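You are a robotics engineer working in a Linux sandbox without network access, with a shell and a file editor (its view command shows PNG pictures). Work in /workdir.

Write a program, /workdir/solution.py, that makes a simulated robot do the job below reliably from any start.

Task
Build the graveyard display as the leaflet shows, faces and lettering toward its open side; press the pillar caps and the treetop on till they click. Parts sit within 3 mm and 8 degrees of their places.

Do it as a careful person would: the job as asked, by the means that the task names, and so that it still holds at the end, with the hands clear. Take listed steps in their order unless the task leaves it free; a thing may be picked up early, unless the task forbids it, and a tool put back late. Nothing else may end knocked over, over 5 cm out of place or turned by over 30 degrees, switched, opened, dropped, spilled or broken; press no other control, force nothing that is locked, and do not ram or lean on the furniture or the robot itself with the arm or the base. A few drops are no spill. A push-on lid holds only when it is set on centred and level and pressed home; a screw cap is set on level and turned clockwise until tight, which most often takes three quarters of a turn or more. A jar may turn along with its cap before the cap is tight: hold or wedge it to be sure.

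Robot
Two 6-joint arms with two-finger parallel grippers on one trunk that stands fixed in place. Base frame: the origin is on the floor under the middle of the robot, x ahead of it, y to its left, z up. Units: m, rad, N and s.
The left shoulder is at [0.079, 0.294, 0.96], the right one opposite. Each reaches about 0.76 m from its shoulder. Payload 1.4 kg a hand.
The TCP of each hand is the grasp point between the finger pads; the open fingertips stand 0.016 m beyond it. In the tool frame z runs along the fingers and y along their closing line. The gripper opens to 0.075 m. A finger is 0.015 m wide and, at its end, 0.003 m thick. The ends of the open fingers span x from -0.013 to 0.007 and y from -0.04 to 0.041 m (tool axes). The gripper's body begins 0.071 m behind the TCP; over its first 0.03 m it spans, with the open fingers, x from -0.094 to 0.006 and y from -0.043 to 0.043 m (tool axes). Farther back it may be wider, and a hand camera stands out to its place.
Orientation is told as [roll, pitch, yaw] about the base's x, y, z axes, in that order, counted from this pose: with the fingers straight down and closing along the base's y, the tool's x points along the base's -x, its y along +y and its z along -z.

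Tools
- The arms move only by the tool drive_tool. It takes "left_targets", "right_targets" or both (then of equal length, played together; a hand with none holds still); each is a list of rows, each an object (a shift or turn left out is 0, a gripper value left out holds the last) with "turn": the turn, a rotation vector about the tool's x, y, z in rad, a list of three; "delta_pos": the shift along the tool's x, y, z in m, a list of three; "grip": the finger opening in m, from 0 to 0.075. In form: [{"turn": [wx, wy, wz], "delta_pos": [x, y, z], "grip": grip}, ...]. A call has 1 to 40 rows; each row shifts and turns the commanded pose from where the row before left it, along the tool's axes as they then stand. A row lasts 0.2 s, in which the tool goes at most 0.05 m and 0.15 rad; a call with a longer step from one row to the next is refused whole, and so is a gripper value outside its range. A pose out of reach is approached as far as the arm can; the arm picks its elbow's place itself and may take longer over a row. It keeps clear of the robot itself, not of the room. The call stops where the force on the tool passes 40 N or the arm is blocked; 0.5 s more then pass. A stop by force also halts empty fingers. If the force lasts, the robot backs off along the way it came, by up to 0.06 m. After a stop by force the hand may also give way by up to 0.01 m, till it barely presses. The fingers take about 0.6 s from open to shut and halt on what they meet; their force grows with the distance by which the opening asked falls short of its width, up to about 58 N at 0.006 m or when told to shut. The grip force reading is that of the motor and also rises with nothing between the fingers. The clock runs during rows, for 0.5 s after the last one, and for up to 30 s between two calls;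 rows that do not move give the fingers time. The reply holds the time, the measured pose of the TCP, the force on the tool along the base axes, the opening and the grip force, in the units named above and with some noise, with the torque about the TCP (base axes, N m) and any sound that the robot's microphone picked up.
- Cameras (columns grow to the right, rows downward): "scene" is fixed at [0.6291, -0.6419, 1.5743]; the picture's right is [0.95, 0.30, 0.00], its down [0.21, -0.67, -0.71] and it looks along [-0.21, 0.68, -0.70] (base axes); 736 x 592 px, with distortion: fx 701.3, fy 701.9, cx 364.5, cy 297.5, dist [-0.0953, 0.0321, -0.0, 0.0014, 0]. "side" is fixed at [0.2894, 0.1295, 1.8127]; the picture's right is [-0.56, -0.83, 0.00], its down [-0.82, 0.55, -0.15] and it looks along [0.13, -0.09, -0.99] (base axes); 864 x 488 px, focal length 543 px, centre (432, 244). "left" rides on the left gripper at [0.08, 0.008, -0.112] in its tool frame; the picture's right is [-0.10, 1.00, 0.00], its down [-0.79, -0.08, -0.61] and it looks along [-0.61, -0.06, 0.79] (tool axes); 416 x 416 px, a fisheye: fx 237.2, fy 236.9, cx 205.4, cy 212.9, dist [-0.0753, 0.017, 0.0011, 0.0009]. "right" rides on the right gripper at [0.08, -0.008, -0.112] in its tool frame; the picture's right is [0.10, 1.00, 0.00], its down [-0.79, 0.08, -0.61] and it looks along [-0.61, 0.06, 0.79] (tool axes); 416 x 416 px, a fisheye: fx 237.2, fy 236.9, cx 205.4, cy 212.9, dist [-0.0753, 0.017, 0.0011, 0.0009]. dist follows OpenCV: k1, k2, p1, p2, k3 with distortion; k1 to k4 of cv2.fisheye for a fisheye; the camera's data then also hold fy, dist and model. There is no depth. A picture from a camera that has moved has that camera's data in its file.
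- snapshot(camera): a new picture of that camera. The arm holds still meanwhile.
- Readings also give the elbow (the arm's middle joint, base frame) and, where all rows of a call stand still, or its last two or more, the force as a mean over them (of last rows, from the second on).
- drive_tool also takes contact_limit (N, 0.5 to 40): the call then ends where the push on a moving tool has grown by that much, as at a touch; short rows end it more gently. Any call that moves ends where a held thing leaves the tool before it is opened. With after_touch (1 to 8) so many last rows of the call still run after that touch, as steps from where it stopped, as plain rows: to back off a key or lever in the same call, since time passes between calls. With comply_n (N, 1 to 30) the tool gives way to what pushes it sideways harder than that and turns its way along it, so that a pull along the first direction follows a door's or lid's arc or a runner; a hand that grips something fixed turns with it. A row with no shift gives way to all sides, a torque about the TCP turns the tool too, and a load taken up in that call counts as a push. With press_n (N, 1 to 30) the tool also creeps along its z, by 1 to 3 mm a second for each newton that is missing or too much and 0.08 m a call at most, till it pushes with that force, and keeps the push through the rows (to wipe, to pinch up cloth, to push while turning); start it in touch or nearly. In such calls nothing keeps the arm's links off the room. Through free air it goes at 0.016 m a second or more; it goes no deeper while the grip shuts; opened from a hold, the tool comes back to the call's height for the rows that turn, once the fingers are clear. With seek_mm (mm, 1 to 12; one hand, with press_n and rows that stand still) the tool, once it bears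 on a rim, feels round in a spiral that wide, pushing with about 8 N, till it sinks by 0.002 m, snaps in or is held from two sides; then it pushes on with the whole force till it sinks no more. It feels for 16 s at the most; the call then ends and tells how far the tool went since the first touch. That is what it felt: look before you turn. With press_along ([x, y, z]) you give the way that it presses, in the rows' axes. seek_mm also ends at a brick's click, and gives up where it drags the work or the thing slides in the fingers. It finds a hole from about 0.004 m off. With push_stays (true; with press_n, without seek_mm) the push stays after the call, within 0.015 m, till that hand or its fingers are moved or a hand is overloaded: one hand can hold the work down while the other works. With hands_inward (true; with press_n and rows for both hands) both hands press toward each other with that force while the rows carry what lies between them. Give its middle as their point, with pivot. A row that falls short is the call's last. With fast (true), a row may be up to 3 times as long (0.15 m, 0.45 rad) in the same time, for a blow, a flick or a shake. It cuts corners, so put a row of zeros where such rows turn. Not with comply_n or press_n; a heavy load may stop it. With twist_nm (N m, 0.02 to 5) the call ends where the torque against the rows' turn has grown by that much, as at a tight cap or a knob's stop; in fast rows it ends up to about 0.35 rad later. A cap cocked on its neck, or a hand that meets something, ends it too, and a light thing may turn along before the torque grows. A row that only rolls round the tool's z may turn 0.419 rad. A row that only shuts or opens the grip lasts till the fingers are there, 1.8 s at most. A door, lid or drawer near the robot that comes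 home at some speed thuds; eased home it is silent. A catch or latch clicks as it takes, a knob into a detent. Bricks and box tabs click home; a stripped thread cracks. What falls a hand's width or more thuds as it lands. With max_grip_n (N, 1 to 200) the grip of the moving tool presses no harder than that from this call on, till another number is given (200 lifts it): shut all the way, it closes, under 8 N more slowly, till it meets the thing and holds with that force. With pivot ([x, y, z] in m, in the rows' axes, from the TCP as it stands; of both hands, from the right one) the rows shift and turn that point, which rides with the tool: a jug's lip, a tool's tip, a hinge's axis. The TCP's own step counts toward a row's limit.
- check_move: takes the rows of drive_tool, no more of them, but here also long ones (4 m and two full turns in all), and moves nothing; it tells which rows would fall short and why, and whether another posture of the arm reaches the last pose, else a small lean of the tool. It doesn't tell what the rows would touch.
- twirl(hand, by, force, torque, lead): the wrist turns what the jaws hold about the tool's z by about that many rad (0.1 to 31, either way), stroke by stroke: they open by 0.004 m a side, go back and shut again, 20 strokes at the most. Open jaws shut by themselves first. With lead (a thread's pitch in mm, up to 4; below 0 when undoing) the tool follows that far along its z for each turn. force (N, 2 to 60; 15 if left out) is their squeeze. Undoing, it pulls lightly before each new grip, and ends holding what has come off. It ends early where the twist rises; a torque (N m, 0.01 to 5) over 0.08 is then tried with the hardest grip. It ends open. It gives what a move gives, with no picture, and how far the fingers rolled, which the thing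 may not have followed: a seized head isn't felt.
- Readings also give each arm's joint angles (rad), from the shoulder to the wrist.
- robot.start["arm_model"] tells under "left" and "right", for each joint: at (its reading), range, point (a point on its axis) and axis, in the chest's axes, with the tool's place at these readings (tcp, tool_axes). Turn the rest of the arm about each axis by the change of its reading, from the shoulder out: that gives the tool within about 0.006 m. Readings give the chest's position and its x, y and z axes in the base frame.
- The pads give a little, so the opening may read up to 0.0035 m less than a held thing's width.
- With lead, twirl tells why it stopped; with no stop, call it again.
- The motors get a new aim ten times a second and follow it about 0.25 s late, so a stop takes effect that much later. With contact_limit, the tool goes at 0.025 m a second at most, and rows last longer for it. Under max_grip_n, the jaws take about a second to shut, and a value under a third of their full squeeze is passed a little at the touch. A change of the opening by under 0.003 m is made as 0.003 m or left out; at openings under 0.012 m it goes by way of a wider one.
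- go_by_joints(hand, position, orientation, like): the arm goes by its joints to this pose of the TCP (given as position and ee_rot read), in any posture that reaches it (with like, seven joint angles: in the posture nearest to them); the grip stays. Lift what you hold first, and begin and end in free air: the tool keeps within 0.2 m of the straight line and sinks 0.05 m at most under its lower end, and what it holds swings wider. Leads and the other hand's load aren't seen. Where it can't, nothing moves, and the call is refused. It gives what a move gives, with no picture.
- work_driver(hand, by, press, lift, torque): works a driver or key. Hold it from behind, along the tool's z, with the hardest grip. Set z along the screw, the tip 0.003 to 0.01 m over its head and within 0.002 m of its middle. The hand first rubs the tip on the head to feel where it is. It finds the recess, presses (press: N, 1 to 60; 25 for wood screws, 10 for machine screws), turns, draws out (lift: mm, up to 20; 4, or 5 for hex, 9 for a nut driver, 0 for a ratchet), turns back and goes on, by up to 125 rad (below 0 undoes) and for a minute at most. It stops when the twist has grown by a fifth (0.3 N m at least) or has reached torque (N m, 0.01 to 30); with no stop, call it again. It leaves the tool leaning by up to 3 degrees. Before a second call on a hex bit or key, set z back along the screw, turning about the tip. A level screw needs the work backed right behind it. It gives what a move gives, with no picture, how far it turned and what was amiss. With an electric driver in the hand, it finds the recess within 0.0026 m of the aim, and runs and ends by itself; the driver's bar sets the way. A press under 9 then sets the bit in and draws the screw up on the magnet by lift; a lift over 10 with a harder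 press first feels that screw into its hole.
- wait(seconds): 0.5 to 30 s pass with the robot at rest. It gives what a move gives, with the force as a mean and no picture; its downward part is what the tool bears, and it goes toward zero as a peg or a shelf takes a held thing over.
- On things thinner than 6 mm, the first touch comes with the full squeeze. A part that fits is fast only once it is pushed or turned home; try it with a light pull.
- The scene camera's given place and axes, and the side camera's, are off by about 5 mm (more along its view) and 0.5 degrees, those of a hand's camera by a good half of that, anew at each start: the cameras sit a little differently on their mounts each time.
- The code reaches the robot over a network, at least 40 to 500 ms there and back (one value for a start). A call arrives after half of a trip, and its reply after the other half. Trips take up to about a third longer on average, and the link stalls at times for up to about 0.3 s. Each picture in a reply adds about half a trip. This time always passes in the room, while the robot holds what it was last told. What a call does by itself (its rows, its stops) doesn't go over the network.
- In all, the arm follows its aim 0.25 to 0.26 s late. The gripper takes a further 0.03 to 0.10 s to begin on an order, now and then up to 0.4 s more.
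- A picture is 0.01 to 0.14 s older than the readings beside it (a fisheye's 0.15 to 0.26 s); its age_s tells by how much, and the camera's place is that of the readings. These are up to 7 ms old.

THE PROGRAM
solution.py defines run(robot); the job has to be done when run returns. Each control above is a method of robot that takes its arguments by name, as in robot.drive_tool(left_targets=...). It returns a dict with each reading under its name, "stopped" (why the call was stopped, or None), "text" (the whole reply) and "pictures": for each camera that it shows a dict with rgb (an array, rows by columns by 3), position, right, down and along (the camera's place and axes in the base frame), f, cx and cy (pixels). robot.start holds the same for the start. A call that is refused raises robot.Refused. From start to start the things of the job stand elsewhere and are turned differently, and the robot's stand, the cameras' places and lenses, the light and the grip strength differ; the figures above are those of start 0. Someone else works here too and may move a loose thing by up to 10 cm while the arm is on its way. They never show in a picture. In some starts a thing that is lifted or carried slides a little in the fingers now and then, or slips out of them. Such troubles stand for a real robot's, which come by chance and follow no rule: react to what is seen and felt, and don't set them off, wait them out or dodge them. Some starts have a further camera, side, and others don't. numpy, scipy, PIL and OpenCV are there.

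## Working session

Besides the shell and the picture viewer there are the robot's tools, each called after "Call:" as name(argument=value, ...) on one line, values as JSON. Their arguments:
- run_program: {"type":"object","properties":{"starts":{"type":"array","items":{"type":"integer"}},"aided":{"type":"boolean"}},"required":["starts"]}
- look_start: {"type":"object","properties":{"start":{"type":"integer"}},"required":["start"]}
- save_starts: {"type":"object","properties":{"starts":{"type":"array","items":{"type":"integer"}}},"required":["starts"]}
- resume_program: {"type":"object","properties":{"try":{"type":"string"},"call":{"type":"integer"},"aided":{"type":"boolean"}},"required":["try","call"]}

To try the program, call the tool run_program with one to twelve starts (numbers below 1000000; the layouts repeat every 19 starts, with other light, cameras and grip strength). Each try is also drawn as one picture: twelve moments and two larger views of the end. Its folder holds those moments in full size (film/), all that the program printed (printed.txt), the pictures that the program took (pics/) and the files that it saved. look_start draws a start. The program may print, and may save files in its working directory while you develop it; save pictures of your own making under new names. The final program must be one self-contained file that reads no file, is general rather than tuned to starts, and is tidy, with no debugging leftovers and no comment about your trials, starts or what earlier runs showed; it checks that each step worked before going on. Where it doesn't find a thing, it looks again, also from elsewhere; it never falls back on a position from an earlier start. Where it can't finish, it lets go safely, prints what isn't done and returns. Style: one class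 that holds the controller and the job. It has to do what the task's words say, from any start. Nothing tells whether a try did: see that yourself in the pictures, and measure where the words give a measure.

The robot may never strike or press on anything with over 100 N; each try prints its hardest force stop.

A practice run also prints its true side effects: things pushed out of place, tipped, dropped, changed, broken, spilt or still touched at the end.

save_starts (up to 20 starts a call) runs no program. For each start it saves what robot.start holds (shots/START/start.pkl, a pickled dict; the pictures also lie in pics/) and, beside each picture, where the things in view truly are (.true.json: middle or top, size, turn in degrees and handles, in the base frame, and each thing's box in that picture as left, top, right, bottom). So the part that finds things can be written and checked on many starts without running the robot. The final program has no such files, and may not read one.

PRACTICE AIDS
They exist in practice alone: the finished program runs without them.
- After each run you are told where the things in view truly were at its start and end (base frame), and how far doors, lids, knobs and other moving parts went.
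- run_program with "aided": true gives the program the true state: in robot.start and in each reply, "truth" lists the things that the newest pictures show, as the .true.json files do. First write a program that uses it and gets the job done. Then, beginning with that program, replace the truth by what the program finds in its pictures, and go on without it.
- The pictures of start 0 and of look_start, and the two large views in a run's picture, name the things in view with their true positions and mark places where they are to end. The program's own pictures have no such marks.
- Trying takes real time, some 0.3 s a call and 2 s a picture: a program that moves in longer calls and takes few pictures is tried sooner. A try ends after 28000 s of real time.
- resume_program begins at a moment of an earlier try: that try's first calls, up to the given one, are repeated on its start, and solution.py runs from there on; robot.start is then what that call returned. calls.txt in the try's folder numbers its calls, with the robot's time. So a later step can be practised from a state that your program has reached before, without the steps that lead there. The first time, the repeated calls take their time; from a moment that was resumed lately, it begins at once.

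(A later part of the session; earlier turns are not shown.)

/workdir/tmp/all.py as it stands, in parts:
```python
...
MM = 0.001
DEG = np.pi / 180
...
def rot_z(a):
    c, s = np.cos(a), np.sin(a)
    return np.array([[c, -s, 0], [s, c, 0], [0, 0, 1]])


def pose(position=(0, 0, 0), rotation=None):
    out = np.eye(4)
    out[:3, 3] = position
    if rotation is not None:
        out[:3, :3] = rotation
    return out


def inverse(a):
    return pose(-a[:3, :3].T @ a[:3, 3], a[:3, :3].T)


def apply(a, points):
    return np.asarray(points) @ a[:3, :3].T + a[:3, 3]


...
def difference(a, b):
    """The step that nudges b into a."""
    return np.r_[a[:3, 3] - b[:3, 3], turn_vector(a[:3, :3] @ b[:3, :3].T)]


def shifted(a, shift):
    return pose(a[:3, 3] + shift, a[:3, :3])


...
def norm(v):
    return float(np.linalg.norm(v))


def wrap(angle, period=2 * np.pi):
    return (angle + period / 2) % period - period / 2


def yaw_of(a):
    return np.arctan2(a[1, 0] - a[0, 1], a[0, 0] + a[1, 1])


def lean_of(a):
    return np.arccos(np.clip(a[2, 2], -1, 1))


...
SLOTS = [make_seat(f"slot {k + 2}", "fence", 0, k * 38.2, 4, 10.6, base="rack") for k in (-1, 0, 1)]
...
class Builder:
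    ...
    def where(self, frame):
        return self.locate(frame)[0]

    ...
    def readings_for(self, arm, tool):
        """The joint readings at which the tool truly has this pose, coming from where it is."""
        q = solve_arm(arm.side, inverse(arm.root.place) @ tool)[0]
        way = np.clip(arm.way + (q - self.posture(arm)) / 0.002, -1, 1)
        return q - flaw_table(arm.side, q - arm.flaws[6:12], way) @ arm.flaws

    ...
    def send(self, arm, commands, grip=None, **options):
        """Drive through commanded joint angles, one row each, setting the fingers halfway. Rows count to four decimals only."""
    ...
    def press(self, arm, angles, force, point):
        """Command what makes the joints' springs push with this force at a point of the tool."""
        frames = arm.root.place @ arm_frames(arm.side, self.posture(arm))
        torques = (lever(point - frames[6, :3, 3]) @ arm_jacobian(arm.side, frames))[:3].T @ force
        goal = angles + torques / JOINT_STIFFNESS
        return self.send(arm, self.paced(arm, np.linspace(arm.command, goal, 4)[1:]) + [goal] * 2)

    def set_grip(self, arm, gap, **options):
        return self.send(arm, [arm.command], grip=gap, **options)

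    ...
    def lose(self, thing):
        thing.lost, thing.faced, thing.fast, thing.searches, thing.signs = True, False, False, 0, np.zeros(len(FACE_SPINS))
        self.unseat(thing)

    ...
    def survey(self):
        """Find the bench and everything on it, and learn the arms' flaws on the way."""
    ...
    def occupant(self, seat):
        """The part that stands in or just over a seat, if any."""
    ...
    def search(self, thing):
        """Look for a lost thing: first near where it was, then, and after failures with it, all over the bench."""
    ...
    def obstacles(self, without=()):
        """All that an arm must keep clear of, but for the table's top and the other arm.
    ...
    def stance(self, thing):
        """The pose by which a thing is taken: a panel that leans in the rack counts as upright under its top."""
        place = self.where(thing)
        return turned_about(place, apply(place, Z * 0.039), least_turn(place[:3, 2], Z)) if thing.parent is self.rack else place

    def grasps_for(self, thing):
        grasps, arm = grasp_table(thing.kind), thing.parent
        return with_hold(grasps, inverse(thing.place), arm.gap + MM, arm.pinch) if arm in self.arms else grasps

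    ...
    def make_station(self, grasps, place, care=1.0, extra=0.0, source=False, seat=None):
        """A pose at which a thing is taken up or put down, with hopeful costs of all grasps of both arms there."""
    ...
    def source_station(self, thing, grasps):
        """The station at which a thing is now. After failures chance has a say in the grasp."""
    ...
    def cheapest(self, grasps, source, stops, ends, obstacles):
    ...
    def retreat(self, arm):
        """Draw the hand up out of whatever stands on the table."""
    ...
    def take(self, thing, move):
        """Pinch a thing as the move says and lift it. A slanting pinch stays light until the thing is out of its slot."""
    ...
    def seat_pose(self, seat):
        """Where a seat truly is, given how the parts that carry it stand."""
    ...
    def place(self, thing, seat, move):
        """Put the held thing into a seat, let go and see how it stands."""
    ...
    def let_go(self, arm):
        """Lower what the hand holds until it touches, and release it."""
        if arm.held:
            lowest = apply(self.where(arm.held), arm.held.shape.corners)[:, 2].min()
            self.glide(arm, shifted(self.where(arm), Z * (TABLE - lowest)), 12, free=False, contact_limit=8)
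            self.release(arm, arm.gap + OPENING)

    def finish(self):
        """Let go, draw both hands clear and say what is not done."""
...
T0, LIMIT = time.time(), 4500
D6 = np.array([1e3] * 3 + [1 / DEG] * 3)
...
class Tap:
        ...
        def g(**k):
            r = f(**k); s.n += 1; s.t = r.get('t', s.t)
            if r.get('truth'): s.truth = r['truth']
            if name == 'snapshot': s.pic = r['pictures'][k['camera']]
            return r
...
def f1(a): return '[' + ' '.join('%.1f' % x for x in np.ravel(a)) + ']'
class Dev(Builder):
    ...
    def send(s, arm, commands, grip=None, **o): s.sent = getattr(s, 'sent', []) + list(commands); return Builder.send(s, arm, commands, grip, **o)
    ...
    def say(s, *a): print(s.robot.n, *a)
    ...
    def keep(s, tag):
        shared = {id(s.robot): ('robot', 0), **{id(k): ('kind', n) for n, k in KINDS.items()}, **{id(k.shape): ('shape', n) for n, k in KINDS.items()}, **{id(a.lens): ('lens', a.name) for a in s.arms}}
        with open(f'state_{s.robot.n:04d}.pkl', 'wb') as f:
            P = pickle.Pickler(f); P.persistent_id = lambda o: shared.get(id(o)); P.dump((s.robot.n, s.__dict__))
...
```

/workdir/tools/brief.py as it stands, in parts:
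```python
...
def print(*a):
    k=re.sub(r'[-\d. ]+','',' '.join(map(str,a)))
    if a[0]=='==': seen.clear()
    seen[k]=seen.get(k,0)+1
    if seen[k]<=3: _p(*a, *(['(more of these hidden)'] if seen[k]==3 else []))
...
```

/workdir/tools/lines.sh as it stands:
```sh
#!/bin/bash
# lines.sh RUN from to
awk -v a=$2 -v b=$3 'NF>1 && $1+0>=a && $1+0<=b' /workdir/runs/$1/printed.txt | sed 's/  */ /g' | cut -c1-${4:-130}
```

View /workdir/tmp/a.png

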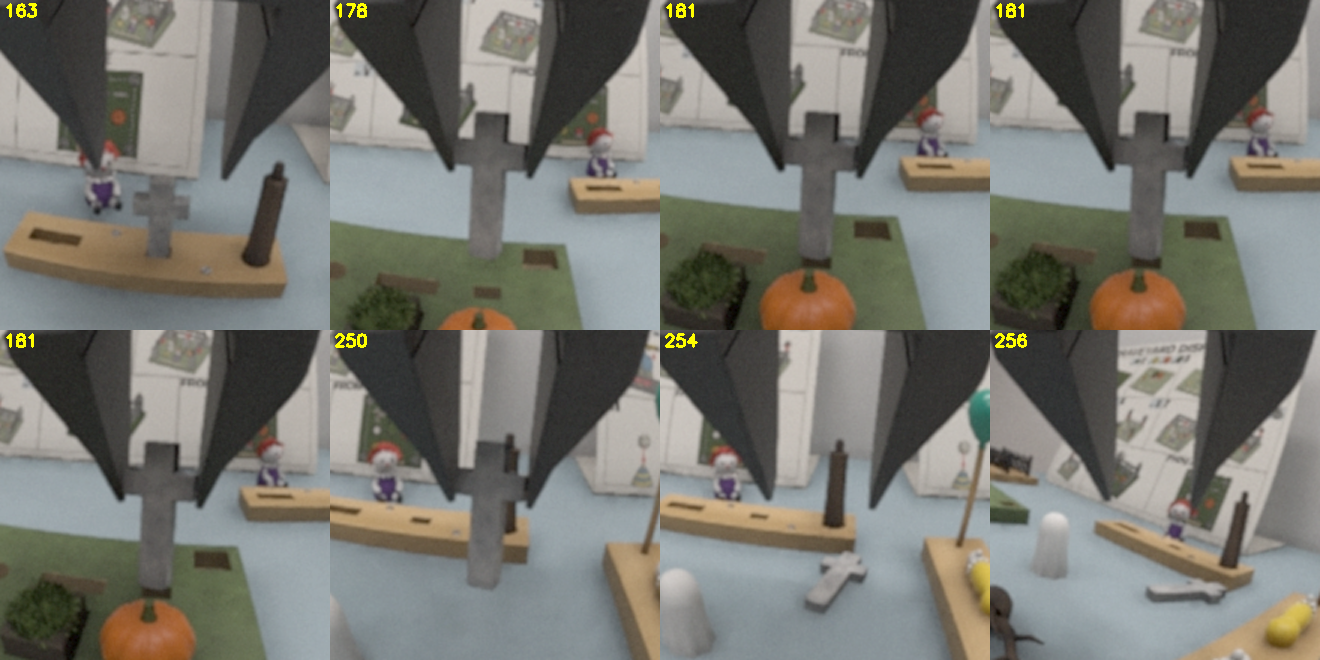

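```bash
cd /workdir && cat > tools/troubles.py <<'E'
import re,glob,sys,collections
C=collections.defaultdict(list); P=collections.Counter(); F=collections.Counter()
for pre in sys.argv[1:]:
  for d in sorted(glob.glob(f'/workdir/runs/{pre}_start*')):
    st=int(d.split('start')[-1]); seen=set()
    for l in open(d+'/printed.txt'):
        w=l.split()
        if len(w)<2: continue
        k=None
        if w[1]=='TROUBLE': k=' '.join(w[2:])[:60]
        elif w[1]=='!' and 'snap' not in l: k='! '+re.sub(r'stopped in row \d+ \(\w+ hand\): ','',' '.join(w[2:]))[:40]
        if k and k not in seen: seen.add(k); C[k].append(f'{st}' + ('*' if st%19==7 else ''))
for k,v in sorted(C.items(),key=lambda kv:-len(kv[1])): print(len(v),k,' '.join(v))
E
python tools/troubles.py 054 058 064
```

```text
12 there is no room for the hand 200 204 213 215 216* 217 218 238 241 243 254* 292*
9 ! the held thing left the tool; the comman 209 214 215 216* 217 218 235* 238 243
5 ! the arm was blocked; the commanded pose  200 205 243 254* 292*
5 the cross does not go in 235* 238 254* 273* 292*
4 the plinth is not where it was 200 204 213 215
4 the fence does not go in 207 208 213 215
4 the fence has slipped out of the fingers 209 218 219 238
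4 the cross is not where it was 216* 254* 273* 292*
3 the fingers do not get to the treetop 205 230 243
2 the headstone does not go in 203 214
2 no way to move the fence 209 218
2 the fingers did not get the cross 216* 238
2 the fingers do not get to the cross 216* 254*
2 no way to move the treetop 217 237
2 ! the force on the tool passed its limit a 219 238
2 the fingers do not get to the fence 238 292*
2 no clear route 273* 292*
1 the arm did not get through 200
1 the fingers do not get to the cap 200
1 the fingers do not get to the mound 203
1 the fingers do not get to the plinth 204
1 the plinth cannot be brought within reach 204
1 the mound does not go in 204
1 the fingers did not get the headstone 204
1 ! None ['left hand out of reach, approache 204
1 no way to move the headstone 204
1 the fingers do not get to the headstone 204
1 the doll is not where it was 208
1 the cap is not where it was 210
1 the treetop does not go in 214
1 the ghost has slipped out of the fingers 215
1 no way to move the ghost 215
1 the cross's place is not in sight 216*
1 the cross has slipped out of the fingers 216*
1 the trunk has slipped out of the fingers 235*
1 no way to move the trunk 235*
1 the trunk does not go in 237
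1 ! None ['heard: thud'] 237
1 no treetop is to be found 237
1 the fingers do not get to the trunk 238
1 the fence is not where it was 238
1 the mound is not where it was 241
1 the headstone has slipped out of the fingers 243
1 the pillar is not where it was 243
```

```bash
cd /workdir && tools/lines.sh 064_start238 613 790 130 | grep -v -E 'plinth q|rack q|stand q|swing 0 0' | cut -c1-125
```

```text
613 fence q0.25 s3.7 b0.64 
613 PLACED back fence [-0.0 -0.1 0.0 3.6 0.6 -1.3] True
613 PLAN t1292 cpu95 left fence [647.4 243.5] left cost 3.9 to left fence tilts 21 10 w4 z39 lean True
615 fence q0.55 s1.6 b0.52 
617 landed [-4.4 0.3 -2.0 0.0 0.7 0.1] [-2.4 0.4 0.0]
620 landed [-1.5 -0.1 -1.1 -0.0 0.5 0.1] [-3.5 0.6 -0.6]
621 soft 4.80 55.10 -0.88
621 grip 4.8 of 4.0, 55.1 N
622 pull 2.50 4.80 16.20 [0.5 -0.0 1.1 0.1 -0.1 0.1]
623 pull 3.20 4.80 16.60 [0.2 -0.1 1.2 0.1 -0.1 0.1]
624 pull 3.90 4.40 15.70 [0.7 0.2 2.3 0.1 -0.2 0.1]
625 pull 4.60 4.40 14.90 [0.5 -0.0 2.5 0.1 -0.1 0.1]
626 pull 5.30 4.40 15.50 [0.5 -0.2 2.8 0.1 -0.2 0.1]
627 pull 6.00 4.40 15.10 [0.4 -0.3 3.0 0.1 -0.1 0.1]
628 pull 6.70 4.40 15.00 [0.1 -0.1 2.9 0.1 -0.1 0.1]
629 ! stopped in row 5 (left hand): the held thing left the tool; the commanded pose is now the measured one ['stopped in row
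630 pull 7.40 1.90 0.00 [23.0 -3.0 33.0 -0.5 -6.3 -0.1]
633 TROUBLE the fence has slipped out of the fingers
642 FOUND fence [642.1 244.2 756.6] up [0.0 1.0 0.0] yaw 89 [2608.9 7795.1 5061.9] 
642 PLAN t1357 cpu98 left fence [685.5 242.5] left cost 7.7 to left fence tilts 32 20 w4 z39 lean True
644 fence q0.39 s3.4 b0.86 
646 landed [-1.5 0.5 1.9 -0.1 0.3 -0.0] [-1.8 0.7 1.4]
649 landed [-0.3 0.1 2.1 -0.4 0.0 0.1] [-3.6 0.2 1.9]
650 soft 5.90 27.60 3.05
652 soft 4.10 9.10 3.16
654 soft 2.20 1.50 2.05
654 grip 2.2 of 4.0, 1.5 N
655 pull 2.50 1.90 1.00 [0.9 -0.3 1.3 -0.0 -0.3 -0.0]
656 pull 3.20 1.90 0.10 [13.6 -0.9 15.6 -0.2 -3.9 -0.2]
659 TROUBLE the fence has slipped out of the fingers
666 FOUND fence [685.5 242.5 744.0] up [0.0 0.0 1.0] yaw -91 [4999.9 7213.5 6179.4] 
666 PLAN t1410 cpu100 left fence [685.5 242.5] left cost 7.8 to left fence tilts 32 20 w4 z39 lean True
668 fence q0.39 s3.6 b0.86 
670 landed [1.4 -0.4 4.1 0.0 -0.5 -0.2] [-1.5 0.0 0.7]
672 landed [-0.2 0.6 2.6 -0.4 -0.4 0.2] [-3.8 0.5 0.4]
674 landed [-0.1 -0.3 2.5 -0.3 -0.4 -0.3] [-4.3 -0.1 1.1]
675 soft 7.00 43.40 2.53
675 grip 7.0 of 4.0, 43.4 N
676 pull 2.50 5.90 27.50 [-1.7 -0.3 3.8 -0.3 0.5 0.3]
677 pull 3.20 5.20 23.20 [-3.4 0.1 6.6 -0.2 0.8 0.3]
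678 pull 2 4.10 17.80 [-9.3 -0.2 10.3 -0.4 0.1 0.2]
679 pull 2.70 4.10 17.10 [-9.3 0.1 11.2 -0.4 0.1 0.2]
680 pull 2 4.10 15.50 [-10.3 -0.4 10.9 -0.4 0.3 0.2]
681 pull 2.70 3.70 16.10 [-10.2 0.1 12.8 -0.4 0.4 0.2]
682 pull 3.40 3.30 11.00 [6.9 -1.1 31.8 -0.6 -4.5 0.1]
685 fence q0.42 s2.5 b1.00 held [14.2 -0.0 51.2]
685 PLAN t1444 cpu102 left fence [703.8 239.9] left cost 0.8 to left fence tilts 32 16 w4 z41 lean False
687 swing 8 0 28.85
687 fence q0.29 s2.2 b1.00 held [12.0 -1.0 53.7]
687 pillar q0.15 s1.2 b0.37 
687 pillar q0.15 s1.0 b0.46 
689 hover [-0.1 0.5 9.0] aside [0.0 0.0] F -0.31
690 swing 8 8 53.12
690 fence q0.27 s1.9 b1.00 held [14.8 -0.8 54.1]
690 pillar q0.16 s1.4 b0.45 
690 pillar q0.18 s1.1 b0.42 
692 hover [1.0 -0.1 1.6] aside [0.0 0.0] F -0.5
693 try [0.1 -1.1 -5.9] aside [0.0 0.0] F 0.3
698 swing 4 0 33.02
698 fence q0.30 s0.9 b1.00 held [14.1 -0.6 54.3]
700 swing 4 0 16.94
700 fence q0.27 s1.2 b1.00 held [14.3 -0.6 54.3]
700 down [2.4 -0.9 2.9] aside [0.0 0.0] F 2.76
703 fence q0.20 s0.9 b0.52 
703 PLACED left fence [0.3 0.3 -0.0 0.1 0.2 -0.6] True
703 rake left 32.31 [-50.0 0.6 -0.0] [-0.0 7.5 52.0]
706 fence q0.44 s4.4 b0.79 
706 TROUBLE there is no room for the hand
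715 FOUND fence [655.5 246.1 754.6] up [0.0 0.0 1.0] yaw 91 [3338.5 10499.8 6424.1] 
715 PLAN t1516 cpu114 right fence [655.5 246.1] left cost 4.6 to right fence tilts 35 30 w4 z39 lean True
717 fence q1.09 s2.1 b0.47 
717 TROUBLE the fence is not where it was
728 FOUND fence [654.8 245.5 754.6] up [0.0 0.0 1.0] yaw 88 [3486.6 9792.4 6386.9] 
728 PLAN t1549 cpu119 right fence [654.8 245.5] left cost 5.1 to right fence tilts 27 20 w4 z39 lean True
730 fence q1.02 s2.4 b0.61 
730 TROUBLE the fence is not where it was
741 FOUND fence [689.5 242.8 756.6] up [0.0 1.0 0.0] yaw -92 [2849.0 8357.7 5648.8] 
741 rake left 34.80 [2.1 50.0 -0.0] [70.5 7.1 22.0]
744 fence q1.14 s3.1 b0.33 
744 TROUBLE the fence is not where it was
756 FOUND fence [686.4 241.0 756.6] up [0.0 1.0 0.0] yaw -93 [3101.7 9097.4 6081.4] 
756 rake left 34.73 [2.8 49.9 -0.0] [70.5 8.0 22.0]
759 fence q1.20 s3.4 b0.32 
759 TROUBLE the fence is not where it was
776 FOUND fence [654.0 244.2 754.6] up [0.0 0.0 1.0] yaw -97 [1987.6 7828.7 4615.9] 
776 PLAN t1694 cpu144 right fence [654.0 244.2] left cost 5.9 to right fence tilts 37 30 w4 z39 lean True
779 fence q0.90 s5.1 b0.60 
779 TROUBLE the fence is not where it was
```

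```bash
cd /workdir && cat tmp/e32.py; cat tools/dev.py; cat tools/mk.sh; cat tmp/main.py
```

```text
STRATS = [('P1', 3.05, True, 0.5), ('P6', 3.05, False, 0.5), ('P7', 3.05, False, 1.0), ('P4', 2.0, False, 1.0)]
class T(Dev):
    pics = False
    def set_grip(s, arm, gap, **o):
        if o.get('max_grip_n') == 12: o['max_grip_n'] = 200; gap = s.P[1] * MM
        return Dev.set_grip(s, arm, gap, **o)
    def note(s, what, *a):
        if what not in ('lag', 'landed'): Dev.note(s, what, *a)
    def draw_out(self, arm, start, slant, width):
        out = slant * [1, 1, 0] / norm(slant[:2]); aim, force, level = start, 2.5, 0
        _, ask, ease, side = self.P
        for _ in range(24):
            risen = (self.where(arm) - start)[2, 3]
            if risen > 13 * MM or force > 16: break
            if ease and risen > level + 4.5 * MM and arm.gap > width:
                aim, force, level = shifted(start, -0.035 * slant * (1 - 0.14 / max(norm(slant), 0.14))), 2, risen
            lat = side * norm(slant) * force * (force > 2)
            self.press(arm, self.readings_for(arm, shifted(aim, Z * risen)), force * Z + lat * out, apply(self.where(arm), arm.pinch))
            d = (self.where(arm) - start)[:3, 3] * 1e3
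            self.say(f'    pull {force:.1f} lat {lat:.1f} gap {arm.gap*1e3:.1f} sq {arm.squeeze} out {d@out:.1f} up {d[2]:.1f}')
            self.last = (force, d @ out, d[2], d[2] - risen * 1e3, _ + 1); self.top = max(self.top, force)
            force += 0.7
        self.send(arm, [arm.command] * 5, grip=0, max_grip_n=200); self.say(f'    shut gap {arm.gap*1e3:.1f} sq {arm.squeeze}')

def run(robot):
    pickle.dump({c: robot.start['pictures'][c] for c in ('left', 'right')}, open('lenses.pkl', 'wb')); s = T(robot)
    s.survey(); s.keep('')
    rng = np.random.default_rng(int(abs(robot.start['left_ft_force'][0]) * 1000 + abs(robot.start['right_ft_force'][1]) * 77))
    todo = [(P, lean) for P in STRATS for lean in (23, 26)]
    for k in rng.permutation(len(todo)):
        s.P, lean = todo[k]; s.top = 0; s.last = None
        try:
            slots = [sl for sl in SLOTS[:3] if s.occupant(sl) and s.seat_pose(sl)[0, 3] < 0.56]
            if not slots: break
            slot = max(slots, key=lambda sl: s.seat_pose(sl)[0, 3]); t = s.busy = s.occupant(slot); g = s.grasps_for(t); arm = s.arms[0]
            src, end = s.source_station(t, g), s.make_station(g, s.seat_pose(slot), seat=slot)
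            tools = s.stance(t) @ g.tools; lam = np.arcsin(np.abs(tools[..., 2, 1]) / np.hypot(tools[..., 2, 1], 1e-9 + np.hypot(tools[..., 0, 1], tools[..., 1, 1]))) / DEG
            bad = (np.abs(lam - lean) > 1) | (tools[..., 0, 2] < 0.1); src.costs[:, bad] = np.inf; src.costs[1] = np.inf; src.checked |= np.isinf(src.costs); src.best = src.costs.min(2)
            m = s.cheapest(g, src, [], [end], s.obstacles([t]))
            if not m: s.say('no move', lean); continue
            m.thing = t; s.say('TRIAL', s.P, lean, 'tilt', round(180 - lean_of(m.tool) / DEG))
            s.take(t, m); slip = difference(inverse(t.place), m.held) * D6
            s.say('RESULT', s.P[0], lean, 'top %.1f' % s.top, 'last', f1(s.last), 'slip', f1(slip))
            m.held = inverse(t.place)
            m.tool = pose(s.seat_pose(slot)[:3, 3], rot_z(yaw_of(s.seat_pose(slot)) + np.pi * (abs(wrap(yaw_of(s.where(t)) - yaw_of(s.seat_pose(slot)), 2 * np.pi)) > 1.5))) @ m.held
            s.place(t, slot, m)
        except RuntimeError as e:
            s.say('RESULT', s.P[0], lean, 'top %.1f' % s.top, 'last', f1(s.last) if s.last else '', 'FAIL', e)
            if s.arms[0].held: s.let_go(s.arms[0]); s.lose(t)
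            s.retreat(s.arms[0])
    s.finish(); print('\n' * 3000)


# ======================= dev harness
import pickle, os, time, resource
np.set_printoptions(precision=2, suppress=True, linewidth=200)
T0, LIMIT = time.time(), 4500
D6 = np.array([1e3] * 3 + [1 / DEG] * 3)
def extra(r): return [l for l in r['text'].split('\n') if not (l.startswith(('left_', 'right_', 'chest', 't:', 'drive_tool t', 'wait t', 'go_by_joints t', 'stops so far')) or 'joints allow' in l)]
def show(im, s=4, g=0.7):
    im = (255 * (np.clip(im, 0, 255) / 255.) ** g).astype(np.uint8)[::-1, ::-1, ::-1]
    return cv2.resize(im, None, fx=s, fy=s, interpolation=cv2.INTER_CUBIC if s >= 1 else cv2.INTER_AREA)
def trio(v, c, s=3):
    b = c.box; return np.hstack([show(v.image[b[1]:b[3], b[0]:b[2]], s), show(c.painting, s), show(128 + 3 * c.error * v.usable[b[1]:b[3], b[0]:b[2], None], s, 1)])
class Tap:
    def __init__(s, robot): s.r = robot; s.start = robot.start; s.Refused = robot.Refused; s.n = 0; s.truth = robot.start.get('truth'); s.t = 0; s.pic = None
    def __getattr__(s, name):
        f = getattr(s.r, name)
        def g(**k):
            r = f(**k); s.n += 1; s.t = r.get('t', s.t)
            if r.get('truth'): s.truth = r['truth']
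            if name == 'snapshot': s.pic = r['pictures'][k['camera']]
            return r
        return g
NAMES = {'plinth': 'plinth', 'yellow': 'yellow pumpkin', 'orange': 'orange pumpkin', 'mound': 'mound', 'cross': 'cross', 'headstone': 'headstone', 'doll': 'doll', 'ghost': 'ghost', 'trunk': 'trunk', 'pillar': 'pillar', 'fence': 'fence'}
def truths(T):
    T = T['things'] if isinstance(T, dict) else T
    return [([v for k, v in NAMES.items() if k in t['name']][0], pose([*t['centre'][:2], t['centre'][2] - t['size'][2] / 2], rot_z(t['yaw'] * DEG))) for t in T]
MIDS = {'yellow pumpkin': (0, 0, .012), 'orange pumpkin': (0, 0, .0145), 'doll': (0, -.0025, .0225), 'ghost': (0, 0, .0195)}
def f1(a): return '[' + ' '.join('%.1f' % x for x in np.ravel(a)) + ']'
class Dev(Builder):
    pics = True
    def __init__(s, robot): Builder.__init__(s, Tap(robot))
    def follow(s, arm, path, rest=0, free=True, **o):
        a0, c0 = arm.angles.copy(), arm.command.copy(); s.sent = []
        r = Builder.follow(s, arm, path, rest, free, **o)
        with open('moves.pkl', 'ab') as f: pickle.dump(dict(n=s.robot.n, side=arm.side, a0=a0, c0=c0, path=np.array(path), sent=np.array(s.sent), a1=arm.angles.copy(), c1=arm.command.copy(), rest=rest, free=free, lags=arm.lags.copy(), force=arm.force, held=bool(arm.held)), f)
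        s.sent = []
        return r
    def send(s, arm, commands, grip=None, **o): s.sent = getattr(s, 'sent', []) + list(commands); return Builder.send(s, arm, commands, grip, **o)
    def put(s, k, T, sp): t = [t for t in s.all(k) if t.lost][0]; s.reset(t, None, T, sp); t.faced = True; return t
    def from_truth(s):
        for k, T in truths(s.robot.truth):
            T[2, 3] = TABLE + (.004 if k in ('fence', 'cross', 'trunk') else 0)
            if k == 'doll': T = T @ pose((0, .0025, 0))
            s.put(k, T, [2, 2, .1, .06, .06, 1] if k != 'plinth' else [1, 1, .01, .01, .01, .6])
        f = s.all('fence'); P = np.mean([t.place for t in f], 0); P = pose([*P[:2, 3], TABLE], f[0].place[:3, :3] @ rot_z(np.pi * (f[0].place[1, 0] > 0))); s.put('rack', P, [2, 2, .1, .06, .06, 1])
        s.put('stand', P @ pose((.3885, .003, 0)), [2, 2, .1, .06, .06, 1]); s.put('leaflet', P @ pose((.19, .105, 0)), [1] * 6)
    def all(s, k): return [t for t in s.things if t.kind.name == k]
    def say(s, *a): print(s.robot.n, *a)
    def bearing(s, arm, p): d = np.asarray(p)[:2] - arm_root(arm.side)[:2, 3]; return np.arctan2(d[1], d[0])

    def note(s, what, *a):
        if what == 'track':
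            v, t, f = a
            s.say(' ', t.kind.name, f'q{f.misfit:.2f} s{f.surprise:.1f} b{f.backing:.2f}' if f else 'none', s.err(t), *(['held', f1(t.place[:3, 3] * 1e3)] if t is v.arm.held else []))
            if f and s.pics: b = f.copy.box; cv2.imwrite(f'{s.robot.n:03d}_{t.kind.name.split()[0]}.png', trio(v, f.copy, min(3, 300 / max(b[2] - b[0], b[3] - b[1]))))
        elif what == 'reply':
            e = extra(a[0])
            if e or a[0]['stopped']: s.say('  !', a[0]['stopped'], e)
        elif what == 'lag':
            if a[1] > 25: s.say('  lag', f1(a[0] * 1e3), 's%.0f' % a[1])
        elif what == 'opinion': s.say('  opinion', a[0].kind.name, f'q{a[1].misfit:.2f} s{a[1].surprise:.1f} b{a[1].backing:.2f}', f1(a[2]))
        elif what == 'gap': s.say('GAP', a[0].kind.name, f1(s.where(a[0])[:3, 3] * 1e3), f'{a[1]:.0f}/{a[2]:.0f}')
        elif what == 'landed': s.say('  landed', f1(a[0] * D6), f1(a[1].force))
        elif what == 'grip': s.say(f'  grip {a[0].gap*1e3:.1f} of {a[1].width*1e3:.1f}, {a[0].squeeze} N')
        elif what in ('try', 'down', 'hover'): s.say(' ', what, f1(a[0] * 1e3 - [0, 0, a[2].depth * 1e3 * (what != 'down')]), 'aside', f1(a[1][:2] * 1e3), 'F', a[3].force[2])
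        elif what == 'placed':
            d = difference(s.relate(s.plinth, a[0])[0], a[1].place) * D6; d[5] = wrap(d[5], 360 / a[0].kind.turns); s.say('PLACED', a[1].name, f1(d), *a[2:])
        elif what == 'found': s.say('FOUND', a[0].kind.name, f1(s.where(a[0])[:3, 3] * 1e3), 'up', f1(s.where(a[0])[2, :3]), 'yaw %.0f' % (yaw_of(s.where(a[0])) / DEG), f1(a[1]), s.err(a[0]))
        elif what == 'plan':
            t, name, m = a
            s.say(f'PLAN t{s.robot.t:.0f} cpu{time.process_time():.0f}', name + ('' if t.kind.name in name else ':' + t.kind.name), f1(s.where(t)[:2, 3] * 1e3), *([m.arm.name, f'cost {m.cost:.1f} DUMP {f1(m.tool[:3,3]*1e3)}' if not hasattr(m, 'grasp') else f'cost {m.cost:.1f} to {m.seat.name if m.seat else f1((m.tool@inverse(m.held))[:2,3]*1e3)} tilts {180-lean_of(s.where(t) @ m.grasp)/DEG:.0f} {180-lean_of(m.tool)/DEG:.0f} w{m.width*1e3:.0f} z{apply(m.held,m.spot)[2]*1e3:.0f} lean {m.leaning}'] if m else ['NONE']))
        elif what == 'keep':
            s.keep(a[0])
            if time.time() - T0 > LIMIT: raise KeyboardInterrupt
        elif what == 'trouble': s.say('TROUBLE', a[0] if type(a[0]) is RuntimeError else 'BUG ' + __import__('traceback').format_exc(-4))
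        else: s.say(what.upper() if what in ('trouble', 'drag', 'faced', 'audit') else '  ' + what, *[f1(x) if isinstance(x, np.ndarray) else '%.2f' % x if isinstance(x, float) else x for x in a])
    def err(s, t):
        T = s.robot.truth; T = T['things'] if isinstance(T, dict) else T or []
        C = [np.array(x['centre']) for x in T if t.kind.name.split()[0] in x['name']]; P = [np.array(x['centre']) for x in T if 'plinth' in x['name']]
        if P: s.true_plinth = P[0]
        if not C or not hasattr(s, 'true_plinth') or t is s.plinth: return ''
        c = apply(s.where(t), MIDS.get(t.kind.name, t.shape.middle)) - apply(s.where(s.plinth), [0, 0, .0135]) + s.true_plinth + [0, 0, .0005]
        return 'err' + f1((c - min(C, key=lambda x: norm(x - c))) * 1e3)
    def keep(s, tag):
        shared = {id(s.robot): ('robot', 0), **{id(k): ('kind', n) for n, k in KINDS.items()}, **{id(k.shape): ('shape', n) for n, k in KINDS.items()}, **{id(a.lens): ('lens', a.name) for a in s.arms}}
        with open(f'state_{s.robot.n:04d}.pkl', 'wb') as f:
            P = pickle.Pickler(f); P.persistent_id = lambda o: shared.get(id(o)); P.dump((s.robot.n, s.__dict__))
def restored(cls, robot, path):
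    s = cls.__new__(cls); U = pickle.Unpickler(open(path, 'rb')); run = os.path.dirname(path); tap = Tap(robot); L = {}
    def load(k):
        if k[0] == 'lens':
            if k[1] not in L: L[k[1]] = make_lens(pickle.load(open(run + '/lenses.pkl', 'rb'))[k[1]])
            return L[k[1]]
        return tap if k[0] == 'robot' else KINDS[k[1]] if k[0] == 'kind' else KINDS[k[1]].shape
    U.persistent_load = load; tap.n, d = U.load(); s.doubtful = False; s.__dict__.update(d)
    for a in s.arms:
        if not hasattr(a, 'aim'): a.lags, a.doubt, a.surprise = LAG_MEANS.copy(), np.diag(np.r_[np.zeros(6), LAG_SPREADS] ** 2), 0; s.rebase(a, a.command, 4)
    if robot.start.get('t'): __import__('shutil').copy(run + '/lenses.pkl', 'lenses.pkl')
    return s
def begin(robot):
    pickle.dump({c: robot.start['pictures'][c] for c in ('left', 'right')}, open('lenses.pkl', 'wb')); return Dev(robot)
#!/bin/bash
cd /workdir; (echo "import os; os.environ['OPENBLAS_NUM_THREADS']='1'"; cat src/[a-y]_*.py tools/dev.py $1) > /workdir/solution.py; python -m pyflakes solution.py 2>/dev/null | grep -i undefined; python -c "import ast;ast.parse(open('/workdir/solution.py').read())"
def run(robot):
    import traceback
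    s=begin(robot); s.pics=False
    try: s.build()
    except BaseException: print(traceback.format_exc(-3))
    s.say('END t',s.robot.t,'cpu %.0f'%time.process_time(),'real %.0f'%(time.time()-T0),'mem',resource.getrusage(0).ru_maxrss//1000)
    print('\n'*3000)
```

```bash
cd /workdir && cat > tools/pulls.py <<'E'
import re,glob,sys
for pre in sys.argv[1:]:
  for d in sorted(glob.glob(f'/workdir/runs/{pre}_start*')):
    L=[re.sub(' +',' ',l.strip()) for l in open(d+'/printed.txt') if l.strip()]
    for i,l in enumerate(L):
        if ' PLAN ' in l and 'fence' in l and l.endswith('lean True'):
            P=[];out='';soft=0
            for m in L[i+1:]:
                w=m.split()
                if len(w)<2: continue
                if w[1] in('PLAN','hover'): break
                if w[1]=='pull': P.append(m)
                if w[1]=='soft': soft+=1
                if w[1]=='TROUBLE': out+=' '+m[:60]; break
                if w[1]=='!': out+=' !'+('left' if 'left the' in m else 'blocked' if 'blocked' in m else m[:30])
            if P:
                x=re.search(r'\[([\d.]+)',l).group(1); a=P[0].split(); z=P[-1].split()
                print(d.split('/')[-1][:3],d.split('start')[-1],l.split()[0],'x',x,'soft',soft,'n',len(P),'gap',a[3],'sq',a[4],'maxF',max(float(p.split()[2]) for p in P),'end',' '.join(z[5:8]),out)
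E
python tools/pulls.py 058 064; sed -n 60,115p src/d_arms.py
```

```text
058 213 389 x 590.6 soft 0 n 4 gap 3.70 sq 8.10 maxF 4.6 end [9.1 0.3 18.5 
058 214 517 x 592.6 soft 0 n 4 gap 3.10 sq 55.10 maxF 4.6 end [10.6 -1.5 15.9 
058 214 553 x 630.9 soft 0 n 7 gap 3.60 sq 44.80 maxF 6.7 end [16.1 -3.6 27.7  !left
058 215 796 x 608.6 soft 0 n 4 gap 3.60 sq 7.70 maxF 4.6 end [10.7 -0.2 19.5  !left
058 215 918 x 646.8 soft 0 n 3 gap 4.30 sq 6.40 maxF 3.9 end [8.1 0.3 14.2 
058 217 390 x 595.4 soft 0 n 5 gap 3.60 sq 8.20 maxF 5.3 end [9.8 -0.0 18.2  !left
058 217 423 x 633.7 soft 0 n 6 gap 3.20 sq 59.50 maxF 6.0 end [19.9 -0.5 27.2  !left
058 218 483 x 608.4 soft 0 n 4 gap 3.70 sq 8.70 maxF 4.6 end [9.8 -3.8 22.6  !left
058 218 512 x 646.7 soft 0 n 6 gap 4.80 sq 12.80 maxF 6.0 end [20.4 -3.4 28.8  !left 530 TROUBLE the fence has slipped out of the fingers
058 218 537 x 684.7 soft 0 n 10 gap 5.60 sq 18.30 maxF 7.4 end [4.7 -1.5 23.4  !left
058 219 412 x 609.2 soft 0 n 5 gap 3.70 sq 8.10 maxF 5.3 end [8.4 -3.8 18.5 
058 219 443 x 647.3 soft 0 n 12 gap 4.80 sq 17.10 maxF 7.4 end [8.0 -1.6 21.5 
058 219 478 x 685.4 soft 0 n 6 gap 9.50 sq 0.80 maxF 3.2 end [5.3 -0.5 32.5  !483 ! stopped in row 1 (left h 492 TROUBLE the fence has slipped out of the fingers
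058 219 499 x 685.3 soft 0 n 12 gap 6.50 sq 36.50 maxF 6.0 end [16.8 -3.1 37.4 
064 237 545 x 608.6 soft 0 n 3 gap 3.00 sq 59.00 maxF 3.9 end [7.4 -2.7 15.4 
064 237 575 x 646.9 soft 2 n 8 gap 4.60 sq 19.10 maxF 7.4 end [28.0 -4.4 38.5 
064 237 608 x 685.0 soft 1 n 14 gap 5.50 sq 29.90 maxF 6.7 end [16.5 -3.6 43.5 
064 238 583 x 609.4 soft 0 n 7 gap 3.30 sq 54.60 maxF 6.7 end [12.7 -4.3 28.9 
064 238 613 x 647.4 soft 1 n 8 gap 4.80 sq 16.20 maxF 7.4 end [23.0 -3.0 33.0  !left 633 TROUBLE the fence has slipped out of the fingers
064 238 642 x 685.5 soft 3 n 2 gap 1.90 sq 1.00 maxF 3.2 end [13.6 -0.9 15.6  659 TROUBLE the fence has slipped out of the fingers
064 238 666 x 685.5 soft 1 n 7 gap 5.90 sq 27.50 maxF 3.4 end [6.9 -1.1 31.8 
064 238 965 x 650.9 soft 3 n 4 gap 3.70 sq 10.90 maxF 4.6 end [1.3 -1.5 23.5 
064 242 388 x 616.5 soft 0 n 6 gap 3.30 sq 52.70 maxF 6.0 end [12.2 -2.3 20.9 
064 242 420 x 654.5 soft 1 n 9 gap 4.50 sq 26.80 maxF 8.1 end [35.1 -1.8 52.2 
064 242 464 x 692.7 soft 1 n 13 gap 5.70 sq 31.70 maxF 7.4 end [10.1 -0.0 31.3 
064 243 514 x 605.7 soft 0 n 4 gap 3.10 sq 56.70 maxF 4.6 end [13.6 -3.2 24.5 
064 243 545 x 643.7 soft 0 n 6 gap 3.40 sq 56.90 maxF 6.0 end [15.7 -5.8 31.7 
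064 243 574 x 681.9 soft 4 n 10 gap 4.20 sq 56.60 maxF 8.8 end [26.0 -6.8 46.4  !blocked !blocked
064 254 609 x 491.8 soft 3 n 12 gap 5.70 sq 29.20 maxF 6.0 end [7.7 8.1 23.2 
064 254 685 x 464.8 soft 0 n 6 gap 3.30 sq 49.60 maxF 6.0 end [12.6 12.9 30.9 
064 273 609 x 492.3 soft 1 n 11 gap 6.10 sq 29.60 maxF 6.0 end [6.9 6.9 23.2 
064 273 666 x 465.8 soft 0 n 4 gap 3.00 sq 50.20 maxF 4.6 end [10.5 11.4 25.9 
064 292 614 x 492.6 soft 1 n 10 gap 5.10 sq 29.70 maxF 8.8 end [29.6 31.0 62.0  !blocked !blocked
064 292 692 x 465.9 soft 0 n 6 gap 3.50 sq 50.10 maxF 6.0 end [12.8 11.8 24.9 
    """Joint angles for tool poses given from the arm's root, and how much the stretched arm has to spare."""
    turns = tools[..., :3, :3]
    wrist = tools[..., :3, 3] - turns @ WRIST_TO_TOOL
    bearing = np.arctan2(wrist[..., 1], wrist[..., 0])
    c, s = np.cos(bearing)[..., None], np.sin(bearing)[..., None]
    ahead, across = c * turns[..., 0, :] + s * turns[..., 1, :], c * turns[..., 1, :] - s * turns[..., 0, :]
    swing = np.arcsin(np.clip(-across[..., 2], -1, 1))
    pitch = np.arctan2(ahead[..., 2], turns[..., 2, 2]) % (2 * np.pi)
    roll = np.arctan2(across[..., 0], across[..., 1])
    x = np.hypot(wrist[..., 0], wrist[..., 1]) - 0.02 - 0.074 * np.sin(pitch)
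    y = wrist[..., 2] - 0.074 * np.cos(pitch)
    span = np.hypot(x, y)
    bend = np.arccos(np.clip((span ** 2 - UPPER_ARM ** 2 - FOREARM ** 2) / (2 * UPPER_ARM * FOREARM), -1, 1))
    shoulder = np.arctan2(x, y) - np.arctan2(FOREARM * np.sin(bend), UPPER_ARM + FOREARM * np.cos(bend))
    q = np.stack([-side * bearing, shoulder, bend + ELBOW_BEND, pitch - shoulder - bend - ELBOW_BEND,
                  np.pi / 2 - side * swing, -side * roll], -1)
    return q, UPPER_ARM + FOREARM - span


def joint_loads(side, q):
    frames = arm_frames(side, q)
    moments = np.zeros((6, 3))
    for link, centre, mass in LINK_MASSES:
        moments[:link + 1] += 9.81 * mass * (apply(frames[link], centre) - frames[:link + 1, :3, 3])
    axes = joint_axes(side, frames)
    return moments[:, 0] * axes[:, 1] - moments[:, 1] * axes[:, 0]


def flaw_table(side, q, way):
    """The matrix that turns an arm's flaws into errors of its joint angles."""
    load = joint_loads(side, q)
    return np.hstack([np.eye(6), np.eye(6), np.diag(load)[:, 1:5], np.diag(way), np.diag(np.tanh(load / 0.03))[:, 3:]])


def lag_table(side, q, way):
    """The matrix that turns an arm's lags into the lead that each joint's command needs."""
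    load = joint_loads(side, q)
    return np.hstack([np.diag(way * (FRICTION[0] + FRICTION[1] * np.abs(load))), np.diag(load)[:, 1:4]])


def hand_turn(bearing, tilt):
    """A hand that points down, then is tilted so that its fingers reach out toward the bearing."""
    return rot_z(bearing) @ rot_y(-tilt) @ DOWNWARD


def lever(offset):
    """The matrix that carries a nudge about one point over to a point this far from it."""
    out = np.eye(6)
    out[:3, 3:] = -skew(offset)
    return out


def both(rotation):
    return np.kron(np.eye(2), rotation)
```

```bash
cd /workdir && cat > tmp/e33.py <<'E'
STRATS = [('A', 2.2, 0), ('B', 1.0, 0), ('C', 0, 0), ('D', 2.2, 0.2), ('E', 1.0, 0.14)]
class T(Dev):
    pics = False
    def pinch_softly(s, arm, opening):
        a = s.where(arm); s.set_grip(arm, s.P[1] * MM, max_grip_n=200); s.send(arm, [arm.command] * 2)
        s.say('    pinched', f1(difference(s.where(arm), a) * D6), arm.gap * 1e3, arm.squeeze); s.g0 = (arm.gap * 1e3, arm.squeeze)
    def note(s, what, *a):
        if what not in ('lag', 'landed'): Dev.note(s, what, *a)
    def draw_out(self, arm, start, slant, width):
        out = slant * [1, 1, 0] / norm(slant[:2]); aim, force, level = start, 2.5, 0
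        _, ask, side = self.P
        for _ in range(24):
            risen = (self.where(arm) - start)[2, 3]
            if risen > (13 if arm.gap < width + 0.5 * MM else 28) * MM or force > 12: break
            if not side and risen > level + 4.5 * MM and arm.gap > width:
                aim, force, level = shifted(start, -0.035 * slant * (1 - 0.14 / max(norm(slant), 0.14))), 2, risen
            lat = min(side * arm.squeeze, 6.5) if side else 0.5 * norm(slant) * force * (force > 2)
            r = self.press(arm, self.readings_for(arm, shifted(aim, Z * risen)), force * Z + lat * out, apply(self.where(arm), arm.pinch))
            d = (self.where(arm) - start)[:3, 3] * 1e3
            self.say(f'    pull {force:.1f} lat {lat:.1f} gap {arm.gap*1e3:.1f} sq {arm.squeeze} out {d@out:.1f} up {d[2]:.1f}')
            self.last = (force, d @ out, d[2], d[2] - risen * 1e3, _ + 1); self.top = max(self.top, force); self.stops += bool(r['stopped'])
            force += 0.7
        self.send(arm, [arm.command] * 5, grip=0, max_grip_n=200); self.say(f'    shut gap {arm.gap*1e3:.1f} sq {arm.squeeze}')

def run(robot):
    pickle.dump({c: robot.start['pictures'][c] for c in ('left', 'right')}, open('lenses.pkl', 'wb')); s = T(robot)
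    s.survey(); s.keep('')
    rng = np.random.default_rng(int(abs(robot.start['left_ft_force'][0]) * 1000 + abs(robot.start['right_ft_force'][1]) * 77))
    todo = [(P, lean) for P in STRATS for lean in (19, 26)]
    for k in rng.permutation(len(todo)):
        s.P, lean = todo[k]; s.top = s.stops = 0; s.last = None; s.g0 = (0, 0)
        if time.time() - T0 > 2200: break
        try:
            slots = [sl for sl in SLOTS[:3] if s.occupant(sl) and s.seat_pose(sl)[0, 3] < 0.56]
            if not slots: break
            slot = max(slots, key=lambda sl: s.seat_pose(sl)[0, 3]); t = s.busy = s.occupant(slot); g = s.grasps_for(t); arm = s.arms[0]
            src, end = s.source_station(t, g), s.make_station(g, s.seat_pose(slot), seat=slot)
            tools = s.stance(t) @ g.tools; lam = np.arcsin(np.abs(tools[..., 2, 1]) / np.hypot(tools[..., 2, 1], 1e-9 + np.hypot(tools[..., 0, 1], tools[..., 1, 1]))) / DEG
            bad = (np.abs(lam - lean) > 1) | (tools[..., 0, 2] < 0.1); src.costs[:, bad] = np.inf; src.costs[1] = np.inf; src.checked |= np.isinf(src.costs); src.best = src.costs.min(2)
            m = s.cheapest(g, src, [], [end], s.obstacles([t]))
            if not m: s.say('no move', lean); continue
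            m.thing = t; s.say('TRIAL', s.P, lean, 'tilt', round(180 - lean_of(m.tool) / DEG))
            s.take(t, m); slip = difference(inverse(t.place), m.held) * D6
            s.say('RESULT', s.P[0], lean, 'top %.1f' % s.top, 'g0', f1(s.g0), 'stops', s.stops, 'last', f1(s.last), 'slip', f1(slip[[0, 2, 4]]))
            m.held = inverse(t.place)
            m.tool = pose(s.seat_pose(slot)[:3, 3], rot_z(yaw_of(s.seat_pose(slot)) + np.pi * (abs(wrap(yaw_of(s.where(t)) - yaw_of(s.seat_pose(slot)), 2 * np.pi)) > 1.5))) @ m.held
            s.P = ('-',); s.place(t, slot, m)
        except RuntimeError as e:
            s.say('RESULT', s.P[0], lean, 'top %.1f' % s.top, 'g0', f1(s.g0), 'stops', s.stops, 'last', f1(s.last) if s.last else '', 'FAIL', e)
            if s.arms[0].held: s.let_go(s.arms[0]); s.lose(t)
            s.retreat(s.arms[0])
    s.finish(); print('\n' * 3000)
E
tools/mk.sh tmp/e33.py
```

```text
(no output)
```

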